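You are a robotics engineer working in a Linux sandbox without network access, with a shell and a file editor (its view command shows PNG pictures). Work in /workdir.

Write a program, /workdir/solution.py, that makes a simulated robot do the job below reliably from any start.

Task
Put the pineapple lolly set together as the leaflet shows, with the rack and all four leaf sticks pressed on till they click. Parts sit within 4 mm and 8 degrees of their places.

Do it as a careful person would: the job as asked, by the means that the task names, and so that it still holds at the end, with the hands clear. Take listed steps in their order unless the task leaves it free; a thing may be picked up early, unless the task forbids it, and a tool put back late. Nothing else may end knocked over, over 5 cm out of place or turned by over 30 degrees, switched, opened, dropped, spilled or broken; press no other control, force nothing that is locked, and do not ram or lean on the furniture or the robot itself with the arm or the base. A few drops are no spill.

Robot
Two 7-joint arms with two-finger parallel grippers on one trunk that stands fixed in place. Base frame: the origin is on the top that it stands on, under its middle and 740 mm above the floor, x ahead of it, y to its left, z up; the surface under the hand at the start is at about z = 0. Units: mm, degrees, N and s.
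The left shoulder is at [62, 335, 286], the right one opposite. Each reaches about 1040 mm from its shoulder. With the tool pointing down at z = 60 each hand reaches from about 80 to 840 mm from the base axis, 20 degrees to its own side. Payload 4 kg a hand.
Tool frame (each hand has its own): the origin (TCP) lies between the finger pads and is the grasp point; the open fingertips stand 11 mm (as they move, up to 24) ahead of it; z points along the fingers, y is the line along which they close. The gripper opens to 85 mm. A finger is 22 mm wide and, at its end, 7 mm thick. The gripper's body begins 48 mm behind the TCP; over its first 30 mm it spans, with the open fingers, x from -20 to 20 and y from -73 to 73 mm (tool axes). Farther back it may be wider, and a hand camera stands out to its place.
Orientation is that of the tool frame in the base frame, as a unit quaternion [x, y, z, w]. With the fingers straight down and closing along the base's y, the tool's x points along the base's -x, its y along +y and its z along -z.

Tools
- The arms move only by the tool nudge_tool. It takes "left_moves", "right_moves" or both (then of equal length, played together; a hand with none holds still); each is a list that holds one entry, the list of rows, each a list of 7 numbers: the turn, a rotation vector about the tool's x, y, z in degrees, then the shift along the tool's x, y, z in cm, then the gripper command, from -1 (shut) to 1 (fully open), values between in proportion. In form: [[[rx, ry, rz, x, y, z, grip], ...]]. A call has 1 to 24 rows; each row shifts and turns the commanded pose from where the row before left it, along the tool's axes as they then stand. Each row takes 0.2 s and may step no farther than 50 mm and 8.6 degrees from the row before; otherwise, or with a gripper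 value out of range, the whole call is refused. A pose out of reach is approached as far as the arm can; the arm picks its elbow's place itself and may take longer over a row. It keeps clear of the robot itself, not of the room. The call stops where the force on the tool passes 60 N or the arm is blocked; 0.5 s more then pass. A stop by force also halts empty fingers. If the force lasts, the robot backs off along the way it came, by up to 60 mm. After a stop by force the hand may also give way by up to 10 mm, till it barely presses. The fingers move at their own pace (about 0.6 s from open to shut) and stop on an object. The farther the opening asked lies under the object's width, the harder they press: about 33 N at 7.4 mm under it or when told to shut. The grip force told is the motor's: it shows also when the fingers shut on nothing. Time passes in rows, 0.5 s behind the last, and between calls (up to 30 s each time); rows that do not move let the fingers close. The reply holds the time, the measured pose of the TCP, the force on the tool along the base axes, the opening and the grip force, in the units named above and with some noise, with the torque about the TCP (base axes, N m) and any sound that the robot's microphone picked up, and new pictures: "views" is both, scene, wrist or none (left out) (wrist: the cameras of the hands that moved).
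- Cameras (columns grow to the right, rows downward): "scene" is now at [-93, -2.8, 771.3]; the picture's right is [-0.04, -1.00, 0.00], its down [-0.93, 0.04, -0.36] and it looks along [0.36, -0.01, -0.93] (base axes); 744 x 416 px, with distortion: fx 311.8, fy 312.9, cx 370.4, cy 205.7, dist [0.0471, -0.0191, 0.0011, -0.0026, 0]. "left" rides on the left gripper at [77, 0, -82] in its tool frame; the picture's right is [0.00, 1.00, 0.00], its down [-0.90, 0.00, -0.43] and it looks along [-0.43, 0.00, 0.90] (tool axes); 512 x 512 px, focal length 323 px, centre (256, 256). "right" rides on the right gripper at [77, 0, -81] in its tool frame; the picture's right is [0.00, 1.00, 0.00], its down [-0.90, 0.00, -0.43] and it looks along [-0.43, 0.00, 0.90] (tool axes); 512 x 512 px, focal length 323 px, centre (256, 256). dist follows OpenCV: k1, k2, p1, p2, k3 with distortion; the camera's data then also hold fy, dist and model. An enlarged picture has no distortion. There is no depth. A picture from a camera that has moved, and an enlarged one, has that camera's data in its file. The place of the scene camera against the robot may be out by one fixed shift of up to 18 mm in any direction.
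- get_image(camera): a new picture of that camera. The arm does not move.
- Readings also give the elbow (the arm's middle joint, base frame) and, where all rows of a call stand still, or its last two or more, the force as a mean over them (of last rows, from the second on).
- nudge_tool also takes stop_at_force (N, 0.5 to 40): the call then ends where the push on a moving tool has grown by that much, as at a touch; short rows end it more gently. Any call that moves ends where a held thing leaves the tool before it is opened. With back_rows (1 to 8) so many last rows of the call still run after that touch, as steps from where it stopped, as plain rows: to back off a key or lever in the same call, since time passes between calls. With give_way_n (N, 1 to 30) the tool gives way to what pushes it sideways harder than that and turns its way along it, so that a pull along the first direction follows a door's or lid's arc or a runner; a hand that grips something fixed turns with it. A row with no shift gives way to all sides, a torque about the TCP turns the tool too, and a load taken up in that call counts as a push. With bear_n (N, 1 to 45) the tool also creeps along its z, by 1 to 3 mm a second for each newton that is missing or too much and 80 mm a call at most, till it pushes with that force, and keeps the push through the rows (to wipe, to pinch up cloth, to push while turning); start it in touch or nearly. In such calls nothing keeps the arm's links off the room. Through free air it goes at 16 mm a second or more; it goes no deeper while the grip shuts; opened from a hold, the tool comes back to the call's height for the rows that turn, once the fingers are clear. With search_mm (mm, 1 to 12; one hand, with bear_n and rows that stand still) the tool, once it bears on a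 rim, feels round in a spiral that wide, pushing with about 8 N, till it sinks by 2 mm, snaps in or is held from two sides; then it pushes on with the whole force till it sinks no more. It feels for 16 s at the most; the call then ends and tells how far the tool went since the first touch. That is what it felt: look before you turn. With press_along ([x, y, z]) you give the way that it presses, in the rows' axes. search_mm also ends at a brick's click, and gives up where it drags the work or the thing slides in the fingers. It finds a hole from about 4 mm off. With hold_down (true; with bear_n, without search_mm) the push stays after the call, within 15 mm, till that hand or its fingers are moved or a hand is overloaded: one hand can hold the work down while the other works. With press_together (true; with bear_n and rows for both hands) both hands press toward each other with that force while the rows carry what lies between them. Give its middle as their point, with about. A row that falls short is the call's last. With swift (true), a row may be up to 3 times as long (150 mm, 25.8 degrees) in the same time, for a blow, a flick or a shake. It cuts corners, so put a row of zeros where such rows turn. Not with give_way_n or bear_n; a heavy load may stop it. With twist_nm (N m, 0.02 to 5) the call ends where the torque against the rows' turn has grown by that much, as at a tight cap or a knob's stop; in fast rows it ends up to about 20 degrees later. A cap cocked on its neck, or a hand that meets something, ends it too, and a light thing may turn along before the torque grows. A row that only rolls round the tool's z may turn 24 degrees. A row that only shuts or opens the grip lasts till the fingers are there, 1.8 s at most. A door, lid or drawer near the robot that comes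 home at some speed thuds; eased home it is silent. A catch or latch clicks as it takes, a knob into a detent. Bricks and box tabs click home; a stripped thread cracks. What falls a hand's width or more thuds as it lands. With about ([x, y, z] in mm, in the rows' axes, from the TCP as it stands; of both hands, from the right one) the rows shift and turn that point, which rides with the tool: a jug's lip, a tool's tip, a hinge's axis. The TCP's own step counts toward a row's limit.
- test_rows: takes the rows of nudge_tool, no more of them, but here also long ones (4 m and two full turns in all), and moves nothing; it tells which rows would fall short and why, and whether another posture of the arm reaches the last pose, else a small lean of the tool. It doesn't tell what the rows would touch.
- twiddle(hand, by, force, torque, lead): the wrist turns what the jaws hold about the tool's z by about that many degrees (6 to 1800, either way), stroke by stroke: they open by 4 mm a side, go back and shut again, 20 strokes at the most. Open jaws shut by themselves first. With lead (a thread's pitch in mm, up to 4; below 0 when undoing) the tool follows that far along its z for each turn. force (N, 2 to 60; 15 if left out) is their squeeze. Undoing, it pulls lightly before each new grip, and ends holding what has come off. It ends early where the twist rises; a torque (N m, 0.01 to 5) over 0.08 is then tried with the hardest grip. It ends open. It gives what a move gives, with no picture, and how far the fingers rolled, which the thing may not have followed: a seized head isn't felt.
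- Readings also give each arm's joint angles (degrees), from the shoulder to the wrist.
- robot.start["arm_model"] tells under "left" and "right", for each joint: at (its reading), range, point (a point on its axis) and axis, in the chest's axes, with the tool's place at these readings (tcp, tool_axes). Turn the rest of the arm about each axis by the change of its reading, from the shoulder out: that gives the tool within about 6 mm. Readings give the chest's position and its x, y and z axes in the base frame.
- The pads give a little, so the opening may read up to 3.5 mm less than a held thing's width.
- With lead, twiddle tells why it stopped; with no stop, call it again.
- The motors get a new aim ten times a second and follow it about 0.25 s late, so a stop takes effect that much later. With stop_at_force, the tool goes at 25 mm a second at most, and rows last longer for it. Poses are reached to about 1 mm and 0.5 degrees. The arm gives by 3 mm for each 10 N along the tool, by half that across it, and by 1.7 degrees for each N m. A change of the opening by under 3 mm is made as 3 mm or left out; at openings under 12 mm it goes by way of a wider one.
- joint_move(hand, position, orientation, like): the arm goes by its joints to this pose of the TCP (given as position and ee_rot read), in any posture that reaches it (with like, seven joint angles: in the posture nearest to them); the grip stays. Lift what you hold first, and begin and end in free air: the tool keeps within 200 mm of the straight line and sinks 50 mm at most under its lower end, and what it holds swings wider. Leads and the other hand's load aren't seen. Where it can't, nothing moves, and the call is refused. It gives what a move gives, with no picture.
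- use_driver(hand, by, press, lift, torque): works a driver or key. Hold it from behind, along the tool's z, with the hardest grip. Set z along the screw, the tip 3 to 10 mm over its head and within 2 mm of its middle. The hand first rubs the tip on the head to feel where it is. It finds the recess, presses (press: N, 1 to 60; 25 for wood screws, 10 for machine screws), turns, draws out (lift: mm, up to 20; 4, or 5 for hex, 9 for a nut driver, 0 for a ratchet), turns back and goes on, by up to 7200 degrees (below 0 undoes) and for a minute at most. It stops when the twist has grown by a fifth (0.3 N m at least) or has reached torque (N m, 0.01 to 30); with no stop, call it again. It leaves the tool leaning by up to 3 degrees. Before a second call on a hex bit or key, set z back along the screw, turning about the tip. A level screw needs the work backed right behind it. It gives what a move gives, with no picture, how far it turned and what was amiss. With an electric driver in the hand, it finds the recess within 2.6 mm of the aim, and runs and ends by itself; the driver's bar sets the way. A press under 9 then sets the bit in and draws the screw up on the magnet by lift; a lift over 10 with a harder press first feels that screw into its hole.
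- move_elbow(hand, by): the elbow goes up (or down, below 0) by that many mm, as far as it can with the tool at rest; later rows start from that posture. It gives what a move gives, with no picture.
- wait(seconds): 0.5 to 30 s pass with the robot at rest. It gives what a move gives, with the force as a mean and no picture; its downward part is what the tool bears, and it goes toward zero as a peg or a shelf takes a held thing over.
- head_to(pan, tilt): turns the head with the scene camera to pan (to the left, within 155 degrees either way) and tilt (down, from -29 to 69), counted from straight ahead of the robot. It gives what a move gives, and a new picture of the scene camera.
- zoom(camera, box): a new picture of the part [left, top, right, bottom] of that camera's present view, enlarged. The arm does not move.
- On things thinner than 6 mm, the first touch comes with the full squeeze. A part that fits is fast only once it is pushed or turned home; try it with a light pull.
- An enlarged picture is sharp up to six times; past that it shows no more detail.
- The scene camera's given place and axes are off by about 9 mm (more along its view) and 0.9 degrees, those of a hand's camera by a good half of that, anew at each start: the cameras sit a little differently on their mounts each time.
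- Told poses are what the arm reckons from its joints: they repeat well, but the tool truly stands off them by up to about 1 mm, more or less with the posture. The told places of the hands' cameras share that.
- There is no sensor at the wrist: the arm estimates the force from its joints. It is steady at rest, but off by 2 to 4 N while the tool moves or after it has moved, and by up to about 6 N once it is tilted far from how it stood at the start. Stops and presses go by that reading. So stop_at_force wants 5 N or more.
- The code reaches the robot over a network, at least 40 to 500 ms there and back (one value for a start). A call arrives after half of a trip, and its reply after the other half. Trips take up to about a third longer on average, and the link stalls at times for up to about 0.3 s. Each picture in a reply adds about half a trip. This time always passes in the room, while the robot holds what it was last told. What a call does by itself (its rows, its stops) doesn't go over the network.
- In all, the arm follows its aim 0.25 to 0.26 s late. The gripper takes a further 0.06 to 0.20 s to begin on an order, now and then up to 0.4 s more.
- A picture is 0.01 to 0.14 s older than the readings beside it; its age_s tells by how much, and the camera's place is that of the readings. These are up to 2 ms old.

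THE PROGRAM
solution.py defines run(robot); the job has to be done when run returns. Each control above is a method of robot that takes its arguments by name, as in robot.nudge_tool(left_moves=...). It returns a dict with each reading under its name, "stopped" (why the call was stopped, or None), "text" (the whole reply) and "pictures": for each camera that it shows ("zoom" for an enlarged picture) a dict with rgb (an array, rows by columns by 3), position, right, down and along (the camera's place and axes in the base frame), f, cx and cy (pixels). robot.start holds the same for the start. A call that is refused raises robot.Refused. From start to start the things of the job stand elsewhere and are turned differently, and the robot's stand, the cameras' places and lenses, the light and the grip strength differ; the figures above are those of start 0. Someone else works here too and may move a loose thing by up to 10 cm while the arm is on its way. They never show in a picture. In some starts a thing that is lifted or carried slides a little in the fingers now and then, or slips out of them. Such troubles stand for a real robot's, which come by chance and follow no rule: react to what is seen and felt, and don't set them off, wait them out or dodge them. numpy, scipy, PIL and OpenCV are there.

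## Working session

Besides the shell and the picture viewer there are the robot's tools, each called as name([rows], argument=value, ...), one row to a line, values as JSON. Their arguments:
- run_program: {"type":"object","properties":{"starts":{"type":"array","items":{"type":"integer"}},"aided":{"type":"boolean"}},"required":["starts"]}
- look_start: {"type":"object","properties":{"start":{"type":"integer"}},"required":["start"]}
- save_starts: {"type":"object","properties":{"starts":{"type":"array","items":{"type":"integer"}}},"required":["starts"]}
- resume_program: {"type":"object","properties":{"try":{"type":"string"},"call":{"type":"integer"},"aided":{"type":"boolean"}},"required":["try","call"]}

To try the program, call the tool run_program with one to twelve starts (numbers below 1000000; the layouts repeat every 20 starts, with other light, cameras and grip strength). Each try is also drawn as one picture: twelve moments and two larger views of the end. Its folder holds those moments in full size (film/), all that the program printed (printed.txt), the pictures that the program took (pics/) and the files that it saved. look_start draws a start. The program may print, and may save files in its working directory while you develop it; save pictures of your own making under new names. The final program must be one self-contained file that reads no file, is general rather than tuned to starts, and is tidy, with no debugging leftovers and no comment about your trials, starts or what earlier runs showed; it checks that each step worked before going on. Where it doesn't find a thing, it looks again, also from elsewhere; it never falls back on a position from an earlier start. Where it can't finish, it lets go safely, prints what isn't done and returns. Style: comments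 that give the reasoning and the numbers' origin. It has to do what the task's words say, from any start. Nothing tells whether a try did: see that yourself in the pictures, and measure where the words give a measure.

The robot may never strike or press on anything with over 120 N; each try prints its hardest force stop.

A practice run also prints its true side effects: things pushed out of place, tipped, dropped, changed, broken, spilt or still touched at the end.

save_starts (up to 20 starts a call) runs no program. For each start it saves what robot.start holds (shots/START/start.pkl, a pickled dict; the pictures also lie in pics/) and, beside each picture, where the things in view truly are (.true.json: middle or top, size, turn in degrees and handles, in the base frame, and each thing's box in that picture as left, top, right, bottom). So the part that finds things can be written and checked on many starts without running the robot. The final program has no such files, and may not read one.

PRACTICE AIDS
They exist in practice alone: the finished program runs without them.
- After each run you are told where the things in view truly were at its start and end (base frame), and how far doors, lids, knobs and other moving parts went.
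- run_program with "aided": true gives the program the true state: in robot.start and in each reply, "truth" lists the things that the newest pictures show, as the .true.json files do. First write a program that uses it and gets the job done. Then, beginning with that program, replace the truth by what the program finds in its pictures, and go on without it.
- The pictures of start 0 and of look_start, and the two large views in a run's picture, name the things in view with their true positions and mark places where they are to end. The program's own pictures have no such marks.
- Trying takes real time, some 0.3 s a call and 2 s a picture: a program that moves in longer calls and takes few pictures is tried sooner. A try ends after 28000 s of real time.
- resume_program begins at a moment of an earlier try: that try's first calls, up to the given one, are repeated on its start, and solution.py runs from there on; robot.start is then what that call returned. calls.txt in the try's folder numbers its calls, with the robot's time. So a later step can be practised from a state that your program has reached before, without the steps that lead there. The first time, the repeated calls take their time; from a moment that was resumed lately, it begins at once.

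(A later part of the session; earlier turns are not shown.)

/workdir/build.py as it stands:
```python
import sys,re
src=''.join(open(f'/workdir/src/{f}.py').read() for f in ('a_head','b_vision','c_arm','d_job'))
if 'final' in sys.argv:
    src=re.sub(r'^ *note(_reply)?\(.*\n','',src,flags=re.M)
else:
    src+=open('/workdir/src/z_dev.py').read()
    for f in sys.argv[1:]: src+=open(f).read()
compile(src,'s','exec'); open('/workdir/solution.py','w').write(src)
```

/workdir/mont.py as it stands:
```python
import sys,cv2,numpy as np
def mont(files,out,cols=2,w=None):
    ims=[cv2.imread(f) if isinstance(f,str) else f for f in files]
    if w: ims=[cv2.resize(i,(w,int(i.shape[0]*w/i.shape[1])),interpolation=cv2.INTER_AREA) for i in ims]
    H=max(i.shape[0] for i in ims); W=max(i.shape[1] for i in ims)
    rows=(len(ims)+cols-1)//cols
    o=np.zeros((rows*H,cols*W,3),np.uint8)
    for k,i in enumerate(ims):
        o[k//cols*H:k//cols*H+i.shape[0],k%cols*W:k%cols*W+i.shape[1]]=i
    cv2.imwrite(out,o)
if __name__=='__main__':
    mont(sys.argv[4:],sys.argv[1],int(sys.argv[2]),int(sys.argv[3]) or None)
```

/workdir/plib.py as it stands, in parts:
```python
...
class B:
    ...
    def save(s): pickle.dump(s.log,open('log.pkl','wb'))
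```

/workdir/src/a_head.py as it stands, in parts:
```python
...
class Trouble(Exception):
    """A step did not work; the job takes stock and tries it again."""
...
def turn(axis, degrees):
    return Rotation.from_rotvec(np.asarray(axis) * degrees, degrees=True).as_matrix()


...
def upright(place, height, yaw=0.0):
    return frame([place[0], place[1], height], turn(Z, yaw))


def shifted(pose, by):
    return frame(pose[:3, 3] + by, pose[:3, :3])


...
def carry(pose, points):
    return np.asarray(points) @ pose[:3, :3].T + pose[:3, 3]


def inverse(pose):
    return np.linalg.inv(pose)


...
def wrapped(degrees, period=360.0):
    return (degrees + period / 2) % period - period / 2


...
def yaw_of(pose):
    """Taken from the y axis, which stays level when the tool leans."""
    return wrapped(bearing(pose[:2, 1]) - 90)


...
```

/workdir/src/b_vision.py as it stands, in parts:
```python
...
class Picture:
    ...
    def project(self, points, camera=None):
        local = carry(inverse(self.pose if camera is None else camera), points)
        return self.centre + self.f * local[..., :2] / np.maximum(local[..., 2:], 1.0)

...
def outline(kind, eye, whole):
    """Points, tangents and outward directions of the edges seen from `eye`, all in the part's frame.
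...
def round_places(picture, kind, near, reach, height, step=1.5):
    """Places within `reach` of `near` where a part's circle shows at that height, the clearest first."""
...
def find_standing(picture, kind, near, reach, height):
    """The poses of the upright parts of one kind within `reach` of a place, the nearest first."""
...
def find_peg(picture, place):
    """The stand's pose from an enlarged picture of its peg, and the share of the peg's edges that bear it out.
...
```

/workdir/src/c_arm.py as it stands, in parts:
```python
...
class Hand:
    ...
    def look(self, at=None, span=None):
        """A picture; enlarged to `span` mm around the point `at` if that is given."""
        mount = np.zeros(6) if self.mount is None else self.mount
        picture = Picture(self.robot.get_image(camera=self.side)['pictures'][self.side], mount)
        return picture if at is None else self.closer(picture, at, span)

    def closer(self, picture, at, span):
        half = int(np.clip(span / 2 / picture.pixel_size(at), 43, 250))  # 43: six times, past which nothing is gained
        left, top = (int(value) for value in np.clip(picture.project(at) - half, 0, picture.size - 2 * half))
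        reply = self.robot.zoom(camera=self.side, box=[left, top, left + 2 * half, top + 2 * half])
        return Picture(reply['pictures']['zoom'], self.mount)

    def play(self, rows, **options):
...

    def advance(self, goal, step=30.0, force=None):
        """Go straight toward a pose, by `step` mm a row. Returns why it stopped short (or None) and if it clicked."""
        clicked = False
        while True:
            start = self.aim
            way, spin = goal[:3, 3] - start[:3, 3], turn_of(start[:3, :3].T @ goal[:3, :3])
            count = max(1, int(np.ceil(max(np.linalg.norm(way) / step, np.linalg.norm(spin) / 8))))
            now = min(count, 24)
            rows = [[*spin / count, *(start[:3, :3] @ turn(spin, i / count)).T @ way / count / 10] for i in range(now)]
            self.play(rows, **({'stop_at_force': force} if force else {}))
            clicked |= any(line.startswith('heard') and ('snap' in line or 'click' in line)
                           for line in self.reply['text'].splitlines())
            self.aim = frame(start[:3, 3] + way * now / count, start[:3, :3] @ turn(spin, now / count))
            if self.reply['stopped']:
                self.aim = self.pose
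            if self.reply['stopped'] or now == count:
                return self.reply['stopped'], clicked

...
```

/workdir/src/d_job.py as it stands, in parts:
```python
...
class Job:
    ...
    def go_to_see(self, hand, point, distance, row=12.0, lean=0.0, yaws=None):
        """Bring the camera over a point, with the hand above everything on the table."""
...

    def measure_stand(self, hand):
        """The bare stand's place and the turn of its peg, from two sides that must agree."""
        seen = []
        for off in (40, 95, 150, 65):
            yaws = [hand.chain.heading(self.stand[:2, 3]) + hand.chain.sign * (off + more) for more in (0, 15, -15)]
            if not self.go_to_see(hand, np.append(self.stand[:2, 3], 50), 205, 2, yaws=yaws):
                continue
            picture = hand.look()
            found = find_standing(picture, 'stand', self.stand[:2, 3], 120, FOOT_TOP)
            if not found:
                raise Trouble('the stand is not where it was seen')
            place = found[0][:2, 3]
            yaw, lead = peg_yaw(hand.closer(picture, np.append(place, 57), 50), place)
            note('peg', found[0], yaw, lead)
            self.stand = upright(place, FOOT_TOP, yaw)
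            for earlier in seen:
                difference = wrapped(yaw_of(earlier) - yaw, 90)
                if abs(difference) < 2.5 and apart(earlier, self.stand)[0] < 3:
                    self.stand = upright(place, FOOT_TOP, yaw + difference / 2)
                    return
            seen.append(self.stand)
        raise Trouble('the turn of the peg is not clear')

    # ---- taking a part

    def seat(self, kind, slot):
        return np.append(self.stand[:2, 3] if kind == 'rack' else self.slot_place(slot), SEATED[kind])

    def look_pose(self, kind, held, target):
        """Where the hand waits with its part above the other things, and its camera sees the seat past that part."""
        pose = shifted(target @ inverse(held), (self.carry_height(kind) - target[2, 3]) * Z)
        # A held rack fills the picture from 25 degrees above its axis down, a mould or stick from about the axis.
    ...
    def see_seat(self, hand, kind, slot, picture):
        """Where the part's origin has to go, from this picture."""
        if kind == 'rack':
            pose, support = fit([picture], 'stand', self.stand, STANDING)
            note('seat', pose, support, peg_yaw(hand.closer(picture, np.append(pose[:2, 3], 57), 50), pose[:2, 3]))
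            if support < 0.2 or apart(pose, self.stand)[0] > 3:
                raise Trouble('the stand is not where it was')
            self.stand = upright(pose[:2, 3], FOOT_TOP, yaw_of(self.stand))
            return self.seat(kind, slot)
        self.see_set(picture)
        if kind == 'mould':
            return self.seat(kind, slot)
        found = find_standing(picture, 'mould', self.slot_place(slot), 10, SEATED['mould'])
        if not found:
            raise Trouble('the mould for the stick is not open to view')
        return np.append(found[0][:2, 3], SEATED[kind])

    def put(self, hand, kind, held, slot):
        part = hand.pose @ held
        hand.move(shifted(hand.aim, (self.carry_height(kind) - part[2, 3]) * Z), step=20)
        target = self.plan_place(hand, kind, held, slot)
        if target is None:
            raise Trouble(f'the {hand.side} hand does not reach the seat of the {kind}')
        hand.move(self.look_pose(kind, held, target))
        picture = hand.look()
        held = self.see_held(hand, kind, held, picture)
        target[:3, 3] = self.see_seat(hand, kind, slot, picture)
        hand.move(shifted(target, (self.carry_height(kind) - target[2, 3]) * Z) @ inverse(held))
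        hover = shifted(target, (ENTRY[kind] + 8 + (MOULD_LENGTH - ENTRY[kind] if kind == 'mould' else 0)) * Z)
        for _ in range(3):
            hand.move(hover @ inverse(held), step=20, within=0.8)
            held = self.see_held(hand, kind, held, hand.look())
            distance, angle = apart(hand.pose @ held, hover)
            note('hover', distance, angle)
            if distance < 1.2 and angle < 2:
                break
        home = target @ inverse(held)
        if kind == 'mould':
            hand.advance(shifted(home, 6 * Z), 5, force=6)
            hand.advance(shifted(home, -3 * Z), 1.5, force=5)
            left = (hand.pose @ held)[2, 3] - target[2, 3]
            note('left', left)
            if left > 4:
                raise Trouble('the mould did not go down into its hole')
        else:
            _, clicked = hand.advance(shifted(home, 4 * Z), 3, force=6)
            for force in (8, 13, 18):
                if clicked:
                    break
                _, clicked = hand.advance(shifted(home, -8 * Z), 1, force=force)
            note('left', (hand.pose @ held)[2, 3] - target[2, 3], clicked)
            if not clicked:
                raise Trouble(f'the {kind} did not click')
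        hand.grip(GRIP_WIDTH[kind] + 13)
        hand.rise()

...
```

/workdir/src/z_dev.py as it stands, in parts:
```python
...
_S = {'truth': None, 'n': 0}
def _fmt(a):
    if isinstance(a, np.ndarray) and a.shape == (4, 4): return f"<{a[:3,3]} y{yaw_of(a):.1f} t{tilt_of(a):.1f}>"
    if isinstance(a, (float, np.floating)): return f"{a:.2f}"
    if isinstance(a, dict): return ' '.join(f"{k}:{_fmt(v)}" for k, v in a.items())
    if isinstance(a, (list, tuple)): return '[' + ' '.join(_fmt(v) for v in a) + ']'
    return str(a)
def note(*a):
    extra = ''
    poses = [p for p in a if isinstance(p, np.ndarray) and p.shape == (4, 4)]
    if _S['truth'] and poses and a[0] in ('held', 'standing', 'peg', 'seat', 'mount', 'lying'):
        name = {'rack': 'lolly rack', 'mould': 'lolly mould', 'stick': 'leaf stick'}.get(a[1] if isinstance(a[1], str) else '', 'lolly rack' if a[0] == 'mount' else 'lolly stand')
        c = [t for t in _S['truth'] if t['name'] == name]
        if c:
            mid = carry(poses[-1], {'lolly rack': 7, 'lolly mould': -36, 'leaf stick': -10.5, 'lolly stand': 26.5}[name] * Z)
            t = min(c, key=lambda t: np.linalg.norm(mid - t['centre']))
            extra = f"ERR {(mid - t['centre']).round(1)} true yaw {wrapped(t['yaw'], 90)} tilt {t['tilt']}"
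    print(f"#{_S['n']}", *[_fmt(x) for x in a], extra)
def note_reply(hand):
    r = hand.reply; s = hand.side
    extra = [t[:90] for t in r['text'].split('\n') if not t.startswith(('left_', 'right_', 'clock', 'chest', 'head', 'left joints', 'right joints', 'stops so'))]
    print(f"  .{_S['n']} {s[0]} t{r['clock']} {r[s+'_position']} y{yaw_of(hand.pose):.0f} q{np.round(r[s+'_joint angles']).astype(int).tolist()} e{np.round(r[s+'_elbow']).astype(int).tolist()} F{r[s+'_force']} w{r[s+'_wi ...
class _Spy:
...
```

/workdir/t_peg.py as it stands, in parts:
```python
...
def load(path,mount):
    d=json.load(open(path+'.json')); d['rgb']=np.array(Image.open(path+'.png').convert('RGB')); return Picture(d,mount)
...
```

```bash
cd /workdir && python3 - <<'E'
s=open('src/d_job.py').read()
i,j=s.index('    def measure_stand'),s.index('    # ---- taking a part')
s=s[:i]+'''    def see_stand(self, hand, picture, reach):
        """Bring the bare stand's pose up to date: the foot tells where it is, and the peg how it is turned."""
        for foot in find_standing(picture, 'stand', self.stand[:2, 3], reach, FOOT_TOP)[:2]:
            pose, support = find_peg(hand.closer(picture, np.append(foot[:2, 3], 57), 50), foot[:2, 3])
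            note('peg', pose, support)
            if support > 0.55:
                self.stand = pose
                return
        raise Trouble('the stand and its peg are not to be made out')

    def measure_stand(self, hand):
        if not self.go_to_see(hand, np.append(self.stand[:2, 3], 50), 215, 6):
            raise Trouble('the stand is out of reach')
        self.see_stand(hand, hand.look(), 120)

'''+s[j:]
i,j=s.index("            pose, support = fit([picture], 'stand', self.stand, STANDING)"),s.index("            return self.seat(kind, slot)\n        self.see_set")
s=s[:i]+"            self.see_stand(hand, picture, 110)\n"+s[j:]
s=s.replace("""        target[:3, 3] = self.see_seat(hand, kind, slot, picture)
""","""        target[:3, 3] = self.see_seat(hand, kind, slot, picture)
        if kind == 'rack':
            target[:3, :3] = turn(Z, yaw_of(target) + wrapped(yaw_of(self.stand) - yaw_of(target), 90))
""")
s=s.replace("""            _, clicked = hand.advance(shifted(home, 4 * Z), 3, force=6)
            for force in (8, 13, 18):
""","""            stopped, clicked = hand.advance(shifted(home, 4 * Z), 3, force=6)
            if stopped and not clicked and kind == 'rack':
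                clicked = hand.feel()
                if not clicked and (hand.pose @ held)[2, 3] - target[2, 3] > 12:
                    raise Trouble('the rack did not find the peg')
            for force in (8, 14, 22, 32):
""")
open('src/d_job.py','w').write(s)
s=open('src/c_arm.py').read()
s=s.replace("""            clicked |= any(line.startswith('heard') and ('snap' in line or 'click' in line)
                           for line in self.reply['text'].splitlines())
""","""            clicked |= self.heard_click()
""")
s=s.replace("""    def advance(self""","""    def heard_click(self):
        return any(line.startswith('heard') and ('snap' in line or 'click' in line) for line in self.reply['text'].splitlines())

    def feel(self):
        \"\"\"Bear down and feel round for the way in. Returns whether it clicked.\"\"\"
        self.play([np.zeros(6)] * 2, bear_n=10, search_mm=4, press_along=(-Z @ self.pose[:3, :3]).tolist())
        self.aim = self.pose
        return self.heard_click()

    def advance(self""")
open('src/c_arm.py','w').write(s)
s=open('src/z_dev.py').read()
s=s.replace("""def note_reply(hand):
""","""_LOG = open('moves.txt', 'w')
def note_reply(hand):
""").replace("""w{r[s+'_width']}", *extra)""","""w{r[s+'_width']}", *extra, file=_LOG, flush=True)""")
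s=s.replace("""    print(f"#{_S['n']}", *[_fmt(x) for x in a], extra)""","""    print(f"#{_S['n']}", *[_fmt(x) for x in a], extra, file=_LOG, flush=True)
    if a[0] in ('trouble', 'done'): print(f"#{_S['n']}", *[_fmt(x) for x in a])""")
open('src/z_dev.py','w').write(s)
E
python3 build.py
```

```text
(no output)
```

run_program(starts=[9], aided=true)

```text
start 9: the program crashed; ended at 55 s after 31 calls; force stops 0; side effects: lolly rack is still touched; picture: runs/013_start9/film.png
truly, at the start (base frame, mm): lolly stand middle [274.0, 7.0, 35.0], turned -94.0 degrees; lolly mould middle [178.0, 267.0, 40.0], turned -92.0 degrees; lolly mould middle [174.0, 177.0, 40.0], turned -92.0 degrees; lolly mould middle [180.0, -177.0, 40.0], turned -90.0 degrees; lolly mould middle [179.0, -267.0, 40.0], turned -90.0 degrees; lolly rack middle [308.0, 217.0, 16.0], turned -77.0 degrees; leaf stick middle [360.0, -163.0, 56.0], turned -90.0 degrees; leaf stick middle [359.0, -283.0, 56.0], turned -90.0 degrees; leaf stick middle [282.0, -163.0, 56.0], turned -90.0 degrees; leaf stick middle [281.0, -283.0, 56.0], turned -90.0 degrees; leaflet middle [536.0, -10.0, 133.0], turned -89.0 degrees; baking tray middle [270.0, -222.0, 29.0], turned -90.0 degrees
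truly, at the end (base frame, mm): lolly stand middle [274.0, 7.0, 35.0], turned -94.0 degrees; lolly mould middle [178.0, 267.0, 40.0], turned -92.0 degrees; lolly mould middle [174.0, 177.0, 40.0], turned -92.0 degrees; lolly mould middle [180.0, -177.0, 40.0], turned -90.0 degrees; lolly mould middle [179.0, -267.0, 40.0], turned -90.0 degrees; lolly rack middle [364.0, 11.0, 134.0], turned -95.0 degrees; leaf stick middle [360.0, -163.0, 56.0], turned -90.0 degrees; leaf stick middle [359.0, -283.0, 56.0], turned -90.0 degrees; leaf stick middle [282.0, -163.0, 56.0], turned -90.0 degrees; leaf stick middle [281.0, -283.0, 56.0], turned -90.0 degrees; leaflet middle [536.0, -10.0, 133.0], turned -89.0 degrees; baking tray middle [266.0, 218.0, 6.0], turned -92.0 degrees; baking tray middle [270.0, -222.0, 29.0], turned -90.0 degrees
real 19 s cpu 1
Traceback (most recent call last):
  File "solution.py", line 1089, in run
    try: _run(_Spy(robot))
         ~~~~^^^^^^^^^^^^^
  File "solution.py", line 1046, in run
    Job(robot).run()
    ~~~~~~~~~~~~~~^^
  File "solution.py", line 1030, in run
    self.put(hand, 'rack', held, None)
    ~~~~~~~~^^^^^^^^^^^^^^^^^^^^^^^^^^
  File "solution.py", line 981, in put
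    target[:3, 3] = self.see_seat(hand, kind, slot, picture)
                    ~~~~~~~~~~~~~^^^^^^^^^^^^^^^^^^^^^^^^^^^
  File "solution.py", line 962, in see_seat
    self.see_stand(hand, picture, 110)
    ~~~~~~~~~~~~~~^^^^^^^^^^^^^^^^^^^^
  File "solution.py", line 821, in see_stand
    raise Trouble('the stand and its peg are not to be made out')
<run_path>.Trouble: the stand and its peg are not to be made out
```

```bash
cd /workdir && python3 - <<'E'
s=open('src/d_job.py').read()
s=s.replace("""        for foot in find_standing(picture, 'stand', self.stand[:2, 3], reach, FOOT_TOP)[:2]:
            pose, support = find_peg(hand.closer(picture, np.append(foot[:2, 3], 57), 50), foot[:2, 3])
""","""        for place in [self.stand[:2, 3], *round_places(picture, 'stand', self.stand[:2, 3], reach, FOOT_TOP)]:
            foot, support = fit([picture], 'stand', upright(place, FOOT_TOP), STANDING)
            if support < 0.3:
                continue
            pose, support = find_peg(hand.closer(picture, np.append(foot[:2, 3], 57), 50), foot[:2, 3])
""")
open('src/d_job.py','w').write(s)
E
python3 build.py
```

```text
(no output)
```

run_program(starts=[9], aided=true)

```text
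start 9: the program crashed; ended at 239 s after 149 calls; force stops 0; side effects: lolly stick2 is still touched; picture: runs/014_start9/film.png
truly, at the start (base frame, mm): lolly stand middle [274.0, 7.0, 35.0], turned -94.0 degrees; lolly mould middle [178.0, 267.0, 40.0], turned -92.0 degrees; lolly mould middle [174.0, 177.0, 40.0], turned -92.0 degrees; lolly mould middle [180.0, -177.0, 40.0], turned -90.0 degrees; lolly mould middle [179.0, -267.0, 40.0], turned -90.0 degrees; lolly rack middle [308.0, 217.0, 16.0], turned -77.0 degrees; leaf stick middle [360.0, -163.0, 56.0], turned -90.0 degrees; leaf stick middle [359.0, -283.0, 56.0], turned -90.0 degrees; leaf stick middle [282.0, -163.0, 56.0], turned -90.0 degrees; leaf stick middle [281.0, -283.0, 56.0], turned -90.0 degrees; leaflet middle [536.0, -10.0, 133.0], turned -89.0 degrees; baking tray middle [270.0, -222.0, 29.0], turned -90.0 degrees
truly, at the end (base frame, mm): lolly stand middle [279.0, 5.0, 35.0], turned -94.0 degrees; lolly mould middle [249.0, 39.0, 45.0], turned -120.0 degrees; lolly mould middle [315.0, 36.0, 45.0], turned -71.0 degrees; lolly mould middle [245.0, -24.0, 45.0], turned -67.0 degrees; lolly mould middle [310.0, -30.0, 45.0], turned -98.0 degrees; lolly rack middle [279.0, 5.0, 56.0], turned -94.0 degrees; leaf stick middle [360.0, -163.0, 56.0], turned -90.0 degrees; leaf stick middle [359.0, -283.0, 56.0], turned -90.0 degrees; leaf stick middle [249.0, 39.0, 74.0], turned -64.0 degrees; leaf stick middle [281.0, -283.0, 56.0], turned -90.0 degrees; baking tray middle [266.0, 218.0, 6.0], turned -92.0 degrees; baking tray middle [270.0, -223.0, 29.0], turned -90.0 degrees; leaflet middle [536.0, -10.0, 133.0], turned -89.0 degrees
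real 106 s cpu 4
Traceback (most recent call last):
  File "solution.py", line 1092, in run
    try: _run(_Spy(robot))
         ~~~~^^^^^^^^^^^^^
  File "solution.py", line 1049, in run
    Job(robot).run()
    ~~~~~~~~~~~~~~^^
  File "solution.py", line 1042, in run
    self.put(hand, kind, held, slot)
    ~~~~~~~~^^^^^^^^^^^^^^^^^^^^^^^^
  File "solution.py", line 1016, in put
    raise Trouble(f'the {kind} did not click')
<run_path>.Trouble: the stick did not click
```

```bash
cd /workdir && sed -n '/#19\|#20/,$p' runs/014_start9/moves.txt | sed -E 's/ q\[[^]]*\] e\[[^]]*\]//; s/stopped in row ([0-9]+).*/STOP \1/' | cut -c1-170
```

```text
(no output)
```

```bash
cd /workdir && ls runs/014_start9; cat runs/014_start9/printed.txt | head
```

```text
calls.txt
film
film.png
moves.txt
pics
printed.txt
solution.py
real 106 s cpu 4
Traceback (most recent call last):
  File "solution.py", line 1092, in run
    try: _run(_Spy(robot))
         ~~~~^^^^^^^^^^^^^
  File "solution.py", line 1049, in run
```

```bash
cd /workdir && cat > lg.sh <<'E'
#!/bin/bash
# lg.sh run from to [full]
f=$(ls -d runs/$1*)/moves.txt
python3 - "$f" "${2:-0}" "${3:-9999}" "$4" <<'P'
import sys,re
f,a,b,full=sys.argv[1],int(sys.argv[2]),int(sys.argv[3]),sys.argv[4]
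for l in open(f):
    m=re.match(r' *[#.](\d+)',l)
    if m and a<=int(m.group(1))<=b:
        if full=='n' and l.startswith('  .'): continue
        if full!='q': l=re.sub(r' q\[[^]]*\] e\[[^]]*\]','',l)
        l=re.sub(r'stopped in row (\d+) \(\w+ hand\): the force on the tool changed.*',r'STOP \1',l)
        print(l.rstrip()[:230])
P
E
chmod +x lg.sh; wc runs/014_start9/moves.txt; ./lg.sh 014 19 200
```

```text
  187  3711 20362 runs/014_start9/moves.txt
  .19 l t38.0 [388.5, 246.6, 171.0] y20 F[-0.2, -0.5, 1.0] w85.1
  .20 l t41.0 [287.7, -18.6, 170.3] y-13 F[-1.8, 0.7, -1.1] w85.1
#22 peg <[274.04   6.67   9.  ] y86.0 t0.0> 0.89 ERR [ 0.  -0.3  0.5] true yaw -4.0 tilt 0
  .23 l t44.4 [305.1, 218.5, 164.6] y19 F[-2.2, -0.5, -0.5] w85.1
#24 standing rack <[308.54 217.1    9.52] y13.4 t0.0> 1.00 ERR [0.5 0.1 0.5] true yaw 13.0 tilt 0
  .25 l t46.3 [308.6, 217.3, 60.7] y20 F[-1.7, 0.0, 0.8] w50.5
#26 standing rack <[281.2  230.55   9.51] y13.3 t0.0> 0.93 ERR [ 0.2 -0.4  0.5] true yaw 13.0 tilt 0
  .27 l t47.8 [281.4, 230.9, 61.0] y20 F[-1.8, -0.2, 1.5] w50.5
#28 standing rack <[281.57 230.82   9.5 ] y13.3 t0.0> 0.87 ERR [ 0.6 -0.2  0.5] true yaw 13.0 tilt 0
  .29 l t50.2 [281.4, 231.0, 35.1] y20 F[-1.3, -0.2, -1.1] w50.5
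  .30 l t51.5 [281.5, 230.9, 35.0] y20 F[-1.6, -0.1, -1.3] w25.5
  .31 l t53.4 [281.3, 230.8, 152.3] y20 F[-1.1, -1.7, -1.5] w25.5
  .32 l t55.9 [364.1, 10.0, 152.4] y2 F[-1.7, 0.2, 0.0] w25.5
#33 held rack <[ 0.38  1.02 24.5 ] y6.2 t179.6> <[363.68  11.01 127.9 ] y-4.0 t0.4> 0.79 ERR [-0.3  0.1  0.9] true yaw -4.0 tilt 0
#34 peg <[274.2   5.9   9. ] y86.2 t0.0> 0.94 ERR [ 0.2 -1.1  0.5] true yaw -4.0 tilt 0
  .35 l t58.2 [274.9, 5.6, 151.7] y2 F[-0.7, 0.7, 1.8] w25.5
  .36 l t59.5 [275.1, 5.1, 107.5] y2 F[-1.4, -1.6, 0.8] w25.5
#37 held rack <[ 0.59  1.06 25.23] y6.3 t179.6> <[274.46   6.34  82.28] y-4.0 t0.1> 0.81 ERR [-0.5  0.3  0.3] true yaw -5.0 tilt 0
#37 hover 0.88 0.23
  .38 l t61.8 [274.9, 5.6, 98.7] y2 F[-2.8, 0.3, -1.4] w25.5 STOP 6
  .39 l t65.0 [274.9, 5.4, 74.8] y2 F[-2.1, 0.1, 0.8] w25.5 the left tool went since the first touch: [-0.4, 0.4, -0.9] heard: snap stopped in row 2 (left hand): it sank and bears again, or is held from two sides; the comm
#39 left 0.58 True
  .40 l t66.2 [274.9, 5.4, 74.8] y2 F[-2.0, -0.3, 0.7] w39.5
  .41 l t68.1 [275.0, 5.9, 200.2] y2 F[-0.2, -1.3, -0.4] w39.5
  .42 l t70.5 [316.9, 203.2, 230.1] y26 F[-0.2, -0.2, 2.1] w39.5
  .43 l t72.8 [360.3, 400.1, 260.3] y57 F[-2.8, -0.8, -0.7] w39.5
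  .44 r t75.3 [319.4, -185.6, 227.7] y-11 F[1.5, -1.6, 0.3] w85.1
  .45 r t77.8 [278.4, 8.4, 195.4] y22 F[0.1, -1.0, 0.1] w85.1
#46 calibrate <[268.48   5.7   49.85] y-4.4 t0.3> 1.00
  .47 r t79.1 [278.3, 7.7, 200.4] y22 F[0.1, 0.0, -1.7] w85.1
  .48 r t80.7 [253.2, -0.8, 262.7] y23 F[1.3, 1.0, -0.1] w85.1
#49 calibrate <[268.4    6.16  49.96] y-4.3 t0.4> 1.00
  .50 r t85.2 [282.0, -6.5, 210.2] y-42 F[0.5, 0.0, 0.6] w85.1
#51 calibrate <[271.88  10.14  49.98] y-4.4 t0.4> 1.00
  .52 r t90.0 [272.5, 11.2, 215.1] y-107 F[-0.1, -0.8, 1.2] w85.1
#53 calibrate <[276.98   8.59  50.43] y-4.4 t0.4> 1.00
  .54 r t98.1 [352.7, 24.9, 191.4] y12 F[-1.3, -0.1, 1.3] w85.1
#55 calibrate <[269.19   6.94  51.64] y-4.5 t0.8> 1.00
#55 mount right [-0.55  4.15  3.06  0.16 -0.32 -0.68] <[273.36   5.21  48.81] y-3.9 t0.1> 0.23 ERR [-1.6 -0.8 -0.2] true yaw -5.0 tilt 0
  .56 r t99.5 [353.0, 24.7, 200.6] y12 F[0.1, 0.7, 0.5] w85.1
  .57 r t101.8 [356.4, -174.9, 229.8] y-12 F[0.8, 1.1, 0.7] w85.1
  .58 r t103.9 [359.5, -374.8, 259.7] y-53 F[0.9, 1.6, -0.2] w85.1
  .59 l t106.1 [176.8, 270.6, 165.0] y16 F[-2.5, 0.3, 2.5] w39.5
#60 standing mould <[177.97 267.71  75.45] y0.0 t0.0> 1.00 ERR [-0.   0.7 -0.5] true yaw -2.0 tilt 0
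#60 standing mould <[175.34 177.22  74.98] y0.0 t0.0> 0.97 ERR [ 1.3  0.2 -1. ] true yaw -2.0 tilt 0
  .61 l t107.6 [177.8, 267.5, 107.9] y15 F[-1.6, -1.9, 0.6] w60.4
#62 standing mould <[178.2  267.49  76.15] y-0.0 t0.0> 1.00 ERR [0.2 0.5 0.1] true yaw -2.0 tilt 0
  .63 l t110.0 [177.2, 267.5, 80.2] y15 F[-2.2, -2.1, 0.5] w60.4
  .64 l t111.8 [177.9, 267.5, 80.6] y15 F[-2.0, -1.6, 0.5] w40.7
  .65 l t113.7 [177.9, 267.8, 198.2] y15 F[-1.0, 1.1, 0.6] w40.7
  .66 l t117.0 [381.5, -19.8, 198.0] y-13 F[0.0, -0.9, 1.4] w40.7
#67 held mould <[-0.31  0.7   3.05] y-0.5 t157.4> <[380.69 -18.89 195.1 ] y-13.3 t2.4> 0.61 ERR [-1.6  0.9  2.1] true yaw -30.0 tilt 1
#67 standing rack <[274.47   5.93  49.8 ] y-4.0 t0.0> 1.00 ERR [-0.5 -0.1  0.8] true yaw -5.0 tilt 0
  .68 l t119.1 [244.3, 41.1, 197.0] y-14 F[-2.0, 0.1, 0.9] w40.7
  .69 l t120.3 [244.4, 40.0, 163.2] y-14 F[-1.9, 0.4, -0.5] w40.7
  .70 l t121.3 [245.4, 40.2, 165.0] y-14 F[-2.0, -0.2, -0.9] w40.7
  .71 l t122.2 [244.3, 39.2, 163.4] y-14 F[-2.0, -0.4, -1.2] w40.7
  .72 l t123.2 [245.3, 39.8, 164.5] y-14 F[-1.9, -0.9, 0.0] w40.7
#73 held mould <[-0.48  0.45  3.07] y-0.6 t157.4> <[244.7   40.38 161.48] y-13.5 t0.5> 0.81 ERR [-1.1  0.6  1.5] true yaw -30.0 tilt 3
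#73 hover 0.69 0.55
  .74 l t127.3 [245.8, 40.6, 89.7] y-14 F[-2.6, -0.1, 1.9] w40.7
  .75 l t128.8 [246.0, 40.3, 86.3] y-14 F[-2.7, 0.1, 2.8] w40.7 STOP 4
#75 left 2.27
  .76 l t130.0 [246.0, 40.3, 86.2] y-14 F[-2.7, 0.1, 2.3] w54.0
  .77 l t131.6 [245.5, 40.2, 199.8] y-14 F[-1.6, -1.3, -0.5] w54.0
  .78 l t134.0 [175.1, 178.7, 164.8] y-9 F[-1.3, -0.3, -0.1] w54.0
#79 standing mould <[175.12 177.24  75.94] y0.0 t0.0> 1.00 ERR [ 1.1  0.2 -0.1] true yaw -2.0 tilt 0
  .80 l t135.6 [175.2, 177.4, 107.7] y-9 F[-2.3, 0.0, -0.9] w60.0
#81 standing mould <[174.91 177.1   76.24] y-0.0 t0.0> 1.00 ERR [0.9 0.1 0.2] true yaw -2.0 tilt 0
  .82 l t137.9 [174.9, 177.4, 79.9] y-9 F[-0.9, 0.8, 1.0] w60.0
  .83 l t139.6 [175.0, 177.3, 80.1] y-9 F[-1.0, 0.7, 1.0] w41.4
  .84 l t141.5 [175.1, 176.9, 198.9] y-9 F[-1.1, -1.7, -0.4] w41.4
  .85 l t143.9 [355.4, 19.9, 197.3] y10 F[-1.8, -2.2, 0.5] w41.4
#86 held mould <[0.18 1.05 2.48] y-0.1 t166.8> <[354.41  20.8  194.96] y9.5 t2.1> 0.61 ERR [-1.9 -0.1  2. ] true yaw 17.0 tilt 0
#86 standing rack <[276.09   5.33  49.83] y-4.6 t0.0> 0.92 ERR [ 0.1 -0.7  0.8] true yaw -5.0 tilt 0
  .87 l t145.4 [312.2, 34.2, 196.7] y10 F[-0.4, 0.0, 1.7] w41.4
  .88 l t146.6 [311.8, 34.3, 163.0] y10 F[-1.2, 0.3, 1.2] w41.4
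#89 held mould <[0.04 1.02 2.59] y-0.0 t166.8> <[311.01  35.18 160.48] y9.6 t0.1> 0.68 ERR [-2.1  0.2  1.5] true yaw 17.0 tilt 2
#89 hover 0.54 0.11
  .90 l t150.7 [311.8, 35.0, 89.1] y10 F[-1.6, -0.8, 1.9] w41.4
  .91 l t152.5 [311.7, 35.2, 85.8] y10 F[-1.3, -0.8, 2.0] w41.4 STOP 5
#91 left 2.28
  .92 l t153.8 [311.7, 35.1, 85.7] y10 F[-1.3, -1.0, 1.4] w54.7
  .93 l t156.1 [311.6, 35.4, 199.9] y10 F[-1.3, -0.3, 0.1] w54.7
  .94 l t160.3 [360.8, 399.9, 259.8] y57 F[-0.1, 1.3, 0.8] w54.7
  .95 r t163.0 [185.3, -185.5, 165.0] y4 F[1.1, 0.2, 1.6] w85.1
#96 standing mould <[ 178.5  -177.21   74.92] y0.0 t0.0> 1.00 ERR [-1.5 -0.2 -1.1] true yaw 0.0 tilt 0
#96 standing mould <[ 178.84 -267.74   75.08] y0.0 t0.0> 1.00 ERR [-0.2 -0.7 -0.9] true yaw 0.0 tilt 0
  .97 r t164.5 [178.3, -176.9, 106.4] y7 F[0.4, -0.3, 1.5] w60.0
#98 standing mould <[ 178.31 -177.26   75.35] y0.0 t0.0> 1.00 ERR [-1.7 -0.3 -0.6] true yaw 0.0 tilt 0
  .99 r t166.8 [178.2, -177.3, 79.3] y7 F[-0.3, 1.6, 1.5] w60.0
  .100 r t168.6 [178.5, -177.1, 79.5] y7 F[-0.5, 1.7, 4.3] w41.4
  .101 r t170.6 [178.2, -177.5, 197.5] y7 F[0.3, -0.2, -0.4] w41.4
  .102 r t173.3 [348.2, 45.4, 197.5] y29 F[-0.6, -0.8, 1.0] w41.4
#103 held mould <[0.14 0.24 2.64] y0.1 t167.3> <[347.36  45.2  194.99] y29.0 t2.5> 0.65 ERR [-3.  -1.5  1. ] true yaw 22.0 tilt 0
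#103 standing rack <[275.48   4.46  48.7 ] y-4.6 t0.0> 0.86 ERR [-1.5 -1.5 -0.3] true yaw -5.0 tilt 0
  .104 r t175.5 [240.9, -24.9, 196.8] y29 F[-0.4, 1.3, -0.9] w41.4
  .105 r t176.6 [241.6, -25.2, 163.1] y29 F[-0.8, -0.4, 1.9] w41.4
#106 held mould <[0.39 0.21 2.1 ] y-0.0 t167.2> <[240.77 -25.43 161.13] y29.0 t0.1> 0.57 ERR [-3.3 -1.4  1.1] true yaw 22.0 tilt 2
#106 hover 0.37 0.15
  .107 r t180.9 [241.8, -25.4, 89.4] y29 F[0.0, 0.7, 2.8] w41.4
  .108 r t182.9 [241.9, -25.3, 85.0] y29 F[-1.1, -0.3, 2.2] w41.4 STOP 6
#108 left 2.04
  .109 r t184.1 [241.9, -25.2, 84.9] y29 F[-1.0, -0.1, 1.5] w54.7
  .110 r t185.6 [240.6, -25.4, 200.1] y29 F[0.1, -0.7, -0.8] w54.7
  .111 r t189.4 [185.5, -278.4, 164.8] y-22 F[0.5, -0.7, 1.2] w54.7
#112 standing mould <[ 177.98 -267.03   74.85] y0.0 t0.0> 1.00 ERR [-1.  -0.  -1.2] true yaw 0.0 tilt 0
  .113 r t190.9 [177.5, -266.4, 106.3] y-16 F[-0.1, -0.4, 2.1] w60.8
#114 standing mould <[ 177.85 -266.98   75.31] y0.0 t0.0> 1.00 ERR [-1.2  0.  -0.7] true yaw 0.0 tilt 0
  .115 r t193.2 [177.8, -266.8, 80.1] y-17 F[-1.0, -1.1, 2.3] w60.8
  .116 r t195.1 [177.7, -266.9, 80.0] y-17 F[-1.0, -1.0, 2.3] w40.7
  .117 r t197.0 [177.3, -266.7, 198.1] y-17 F[-0.3, -0.8, 0.0] w40.7
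  .118 r t199.7 [377.2, -41.4, 198.4] y-25 F[-0.8, -1.6, 1.4] w40.7
#119 held mould <[-0.72 -0.97  2.85] y0.1 t157.3> <[376.3  -42.04 195.51] y-24.6 t2.2> 0.65 ERR [-2.   0.4  0.5] true yaw -9.0 tilt 0
#119 standing rack <[276.77   4.66  48.69] y-3.7 t0.0> 0.69 ERR [-1.2 -1.3 -0.3] true yaw -4.0 tilt 0
  .120 r t201.4 [308.0, -29.7, 196.5] y-25 F[1.5, -0.3, 2.0] w40.7
  .121 r t202.6 [308.0, -29.4, 163.5] y-25 F[-0.1, -1.0, 1.4] w40.7
#122 held mould <[-1.58 -0.27  2.76] y0.2 t157.4> <[308.25 -29.78 160.34] y-24.6 t0.2> 0.69 ERR [-2.8  0.3  0.3] true yaw -9.0 tilt 2
#122 hover 1.33 0.18
  .123 r t203.9 [307.1, -29.4, 163.8] y-25 F[0.4, -1.0, 1.5] w40.7
#124 held mould <[-1.57 -0.41  2.86] y0.2 t157.4> <[307.25 -29.89 160.55] y-24.6 t0.2> 0.68 ERR [-2.9  0.1  0.5] true yaw -9.0 tilt 2
#124 hover 0.47 0.20
  .125 r t208.1 [307.4, -29.1, 90.1] y-25 F[-0.1, -0.4, 0.9] w40.7
  .126 r t210.2 [307.7, -28.6, 85.1] y-25 F[-0.1, -1.3, 2.5] w40.7 STOP 6
#126 left 0.85
  .127 r t211.3 [307.7, -28.6, 85.0] y-25 F[0.1, -1.4, 1.7] w54.0
  .128 r t212.8 [307.4, -29.5, 200.5] y-25 F[-0.3, -0.1, -0.5] w54.0
  .129 r t215.0 [283.8, -166.0, 173.4] y-9 F[1.5, 0.7, 0.3] w54.0
#130 standing stick <[ 281.27 -163.43   64.37] y0.0 t0.0> 0.88 ERR [-0.7 -0.4 -2.1] true yaw 0.0 tilt 0
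#130 standing stick <[ 281.76 -284.8    64.78] y0.0 t0.0> 0.80 ERR [ 0.8 -1.8 -1.7] true yaw 0.0 tilt 0
#130 standing stick <[ 360.81 -163.17   63.57] y0.0 t0.0> 0.82 ERR [ 0.8 -0.2 -2.9] true yaw 0.0 tilt 0
#130 standing stick <[ 360.93 -284.73   64.49] y0.0 t0.0> 0.43 ERR [ 1.9 -1.7 -2. ] true yaw 0.0 tilt 0
  .131 r t216.6 [281.5, -163.6, 137.3] y-8 F[-0.6, 0.1, 1.1] w47.9
#132 standing stick <[ 281.39 -163.26   64.79] y0.0 t0.0> 0.82 ERR [-0.6 -0.3 -1.7] true yaw 0.0 tilt 0
  .133 r t219.7 [281.5, -163.1, 92.3] y-8 F[-0.1, 0.1, 2.1] w47.9
  .134 r t221.0 [281.4, -163.2, 91.9] y-8 F[0.0, 0.0, 2.0] w24.7
  .135 r t223.0 [281.3, -163.6, 208.1] y-8 F[-0.7, 0.8, -0.7] w24.7
  .136 r t225.2 [262.1, 44.6, 207.1] y17 F[-0.7, -1.0, 0.2] w24.7
#137 held stick <[-0.12 -0.04 29.91] y-0.3 t173.8> <[262.23  44.53 177.19] y17.7 t6.3> 0.46 ERR [-1.8 -0.9 -4.2] true yaw 26.0 tilt 0
#137 standing rack <[278.74   4.61  48.99] y-3.5 t0.0> 0.59 ERR [-0.3 -0.4 -0. ] true yaw -4.0 tilt 0
#137 standing mould <[249.13  38.51  81.11] y-0.0 t0.0> 0.95 ERR [-0.9 -1.5  0.1] true yaw -31.0 tilt 0
  .138 r t226.6 [246.6, 37.7, 210.0] y18 F[0.3, 0.4, -0.1] w24.7
  .139 r t228.4 [245.8, 37.5, 128.1] y18 F[0.3, 0.3, -0.2] w24.7
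#140 held stick <[ 0.38  0.17 28.64] y-0.3 t177.0> <[248.27  38.69  99.59] y17.8 t3.2> 0.46 ERR [-1.2 -0.1 -2.9] true yaw 26.0 tilt 6
#140 hover 1.39 3.19
  .141 r t229.7 [247.9, 38.0, 127.7] y18 F[-1.1, -0.6, 0.4] w24.7
#142 held stick <[-0.55 -0.03 31.03] y-0.3 t174.7> <[250.02  38.82  96.75] y17.9 t2.1> 0.41 ERR [-1.4 -0.2 -4.7] true yaw 26.0 tilt 3
#142 held stick <[-0.67 -0.03 31.27] y-0.3 t174.9> <[250.15  38.86  96.52] y17.9 t1.9> 0.40 ERR [-1.2 -0.2 -5. ] true yaw 26.0 tilt 3
#142 held stick <[-2.15 -0.2  36.43] y-0.3 t170.5> <[251.87  39.26  91.45] y17.9 t6.3> 0.36 ERR [ -0.2  -0.2 -10. ] true yaw 26.0 tilt 3
#142 held stick <[-0.73 -0.05 31.35] y-0.3 t175.1> <[250.22  38.86  96.44] y17.9 t1.8> 0.40 ERR [-1.1 -0.2 -5.1] true yaw 26.0 tilt 3
#142 held stick <[-0.58 -0.04 31.12] y-0.2 t174.6> <[250.06  38.82  96.66] y17.9 t2.2> 0.41 ERR [-1.3 -0.2 -4.8] true yaw 26.0 tilt 3
#142 held stick <[ 0.48 -0.17 28.99] y-0.3 t162.8> <[248.98  38.33  98.73] y17.9 t14.0> 0.24 ERR [-4.5 -1.4 -2.5] true yaw 26.0 tilt 3
#142 held stick <[-2.08 -0.26 36.35] y-0.5 t170.3> <[251.82  39.18  91.52] y18.0 t6.5> 0.37 ERR [-0.3 -0.3 -9.9] true yaw 26.0 tilt 3
#142 hover 1.99 2.09
  .143 r t231.1 [246.1, 37.3, 129.9] y18 F[0.2, -0.5, -0.4] w24.7
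#144 held stick <[-0.58  0.37 31.26] y-0.3 t174.9> <[249.25  38.69  98.82] y17.9 t0.1> 0.41 ERR [-0.7 -0.3 -5.7] true yaw 26.0 tilt 5
#144 held stick <[-2.06  0.14 36.47] y-0.4 t170.4> <[251.18  39.06  93.77] y17.9 t4.4> 0.36 ERR [  0.5  -0.3 -10.7] true yaw 26.0 tilt 5
#144 held stick <[-2.3   0.15 36.96] y-0.4 t170.6> <[251.44  39.15  93.3 ] y17.9 t4.3> 0.36 ERR [  0.8  -0.2 -11.2] true yaw 26.0 tilt 5
#144 held stick <[-0.58  0.34 31.14] y-0.3 t175.2> <[249.25  38.65  98.94] y17.9 t0.4> 0.40 ERR [-0.7 -0.3 -5.6] true yaw 26.0 tilt 5
#144 held stick <[-0.56  0.4  31.25] y-0.2 t174.7> <[249.22  38.71  98.84] y17.9 t0.2> 0.41 ERR [-0.8 -0.3 -5.7] true yaw 26.0 tilt 5
#144 held stick <[-1.41  0.38 33.78] y-0.3 t173.3> <[250.25  39.02  96.39] y17.9 t1.5> 0.37 ERR [-0.  -0.1 -8.1] true yaw 26.0 tilt 5
#144 held stick <[-1.93  0.22 36.44] y-0.4 t169.7> <[251.03  39.1   93.78] y18.0 t5.1> 0.36 ERR [  0.2  -0.3 -10.7] true yaw 26.0 tilt 5
#144 hover 0.39 0.12
  .145 r t233.1 [246.3, 37.4, 118.7] y18 F[0.4, -0.6, 1.0] w24.7
  .146 r t236.2 [246.0, 37.5, 110.3] y18 F[-0.5, -0.6, 8.2] w24.7
  .147 r t237.2 [246.0, 37.5, 110.2] y18 F[-0.6, -0.4, 8.0] w24.7
  .148 r t238.1 [246.0, 37.5, 110.2] y18 F[-0.4, -0.5, 8.2] w24.7
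  .149 r t239.0 [246.1, 37.5, 110.2] y18 F[-0.5, -0.5, 8.1] w24.7
#149 left -4.38 False
```

```bash
cd /workdir && ls runs/014_start9/pics | grep png | tr '\n' ' '; grep -n "get_image" runs/014_start9/calls.txt | awk '{printf $1" "}'
```

```text
000_left.png 000_right.png 000_scene.png 006_scene.png 007_zoom.png 009_left.png 013_left.png 015_left.png 019_left.png 022_left.png 025_left.png 026_zoom.png 029_left.png 031_left.png 034_left.png 040_left.png 041_zoom.png 045_left.png 057_right.png 060_right.png 063_right.png 065_right.png 069_right.png 075_left.png 077_left.png 084_left.png 091_left.png 098_left.png 100_left.png 106_left.png 110_left.png 119_right.png 121_right.png 127_right.png 130_right.png 137_right.png 139_right.png 145_right.png 148_right.png 151_right.png 158_right.png 160_right.png 165_right.png 169_right.png 171_right.png 173_right.png 8:8 11:11 13:13 16:16 18:18 21:21 24:24 26:26 28:28 33:33 37:37 46:46 49:49 51:51 53:53 55:55 60:60 62:62 67:67 73:73 79:79 81:81 86:86 89:89 96:96 98:98 103:103 106:106 112:112 114:114 119:119 122:122 124:124 130:130 132:132 137:137 140:140 142:142 144:144 
```

```bash
cd /workdir && P=runs/014_start9/pics; python3 mont.py tmp/m.jpg 3 512 $P/160_right.png $P/165_right.png $P/169_right.png $P/127_right.png $P/130_right.png $P/091_left.png
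```

```text
(no output)
```

View /workdir/tmp/m.jpg

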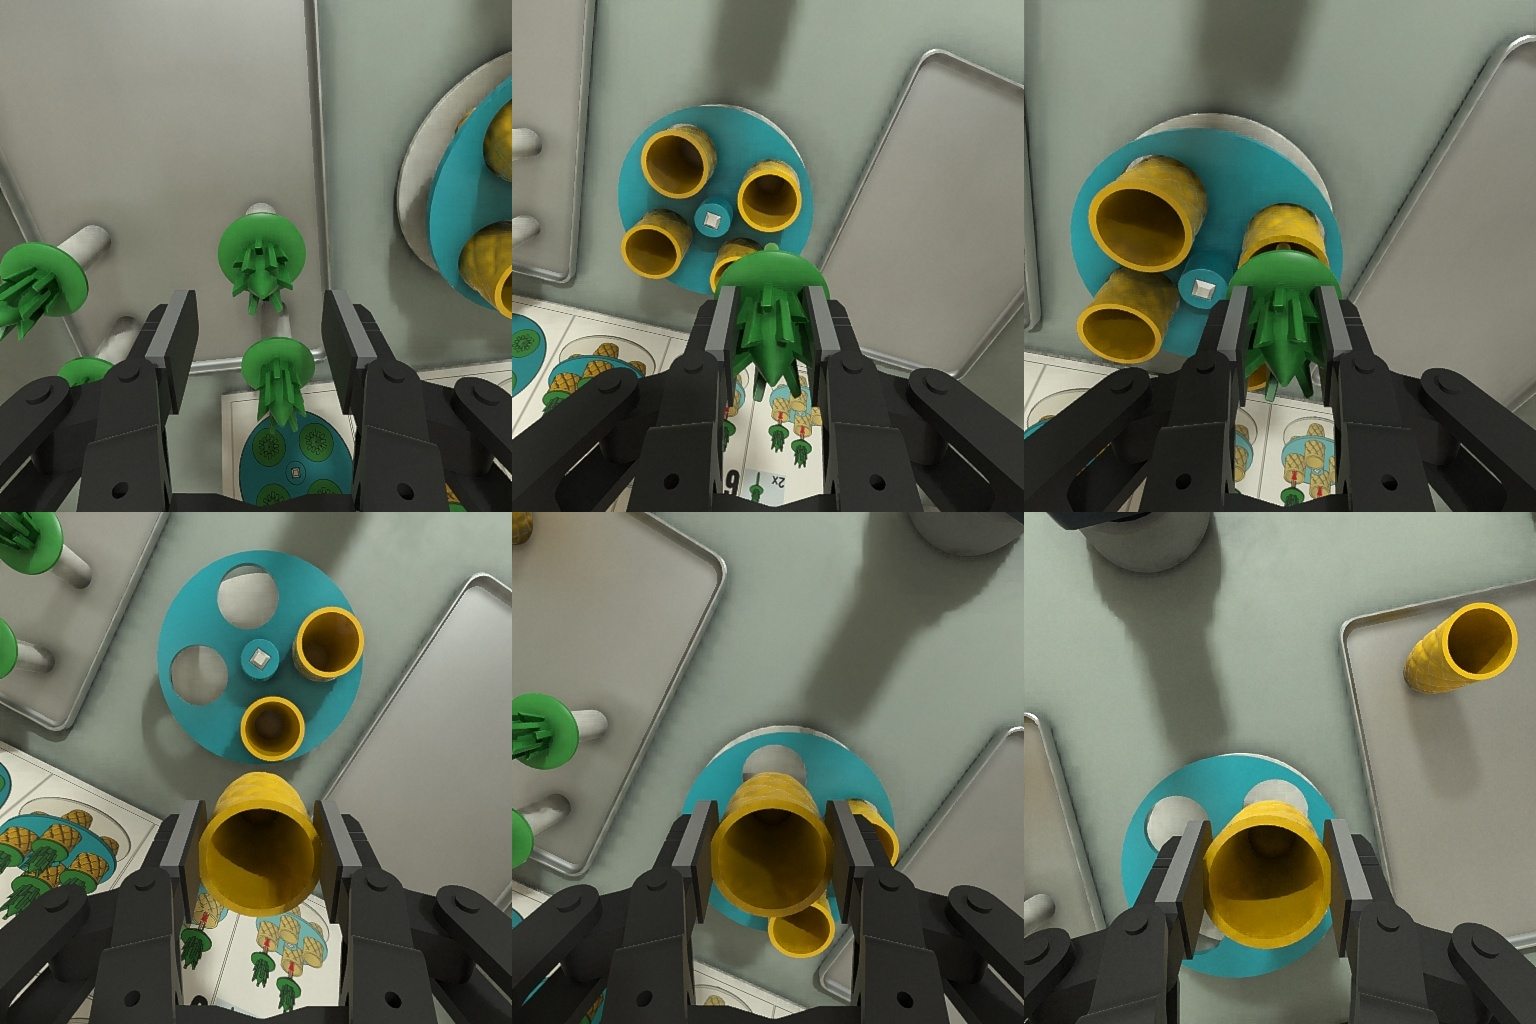

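```bash
cd /workdir && cat > t_ov.py <<'E'
from t_vis import *
import t_vis as V
from t_peg import load
from PIL import Image
def overlay(path,mount,kind,pose,box,k=3,whole=True):
    p=load(path,mount); im=np.array(Image.open(path+'.png').convert('RGB'))[box[1]:box[3],box[0]:box[2]]
    im=cv2.resize(im,None,fx=k,fy=k,interpolation=cv2.INTER_CUBIC)
    for q in p.project(carry(pose,outline(kind,carry(inverse(pose),p.eye),whole)[0])):
        cv2.circle(im,tuple(np.round((q-box[:2]+.5)*k-.5).astype(int).tolist()),1,(255,0,0),-1)
    return im
if __name__=='__main__':
    m=np.array([-0.55,4.15,3.06,0.16,-0.32,-0.68]); ml=np.array([3.13,-2.2,9.83,-0.29,0.71,0.])
    D='runs/014_start9/pics/'
    a=overlay(D+'165_right',m,'stick',upright([262.1,44.6],207.1-91.9+64.8),(175,230,345,400))
    b=overlay(D+'127_right',m,'mould',upright([348.2-.2,45.4-.2],197.5-79.5+75.35),(175,245,345,415))
    c=overlay(D+'160_right',m,'stick',upright([281.39,-163.26],64.8),(175,180,345,350),whole=False)
    Image.fromarray(np.hstack([a,b,c])).save('tmp/m.jpg',quality=92)
E
python3 t_ov.py
```

```text
(no output)
```

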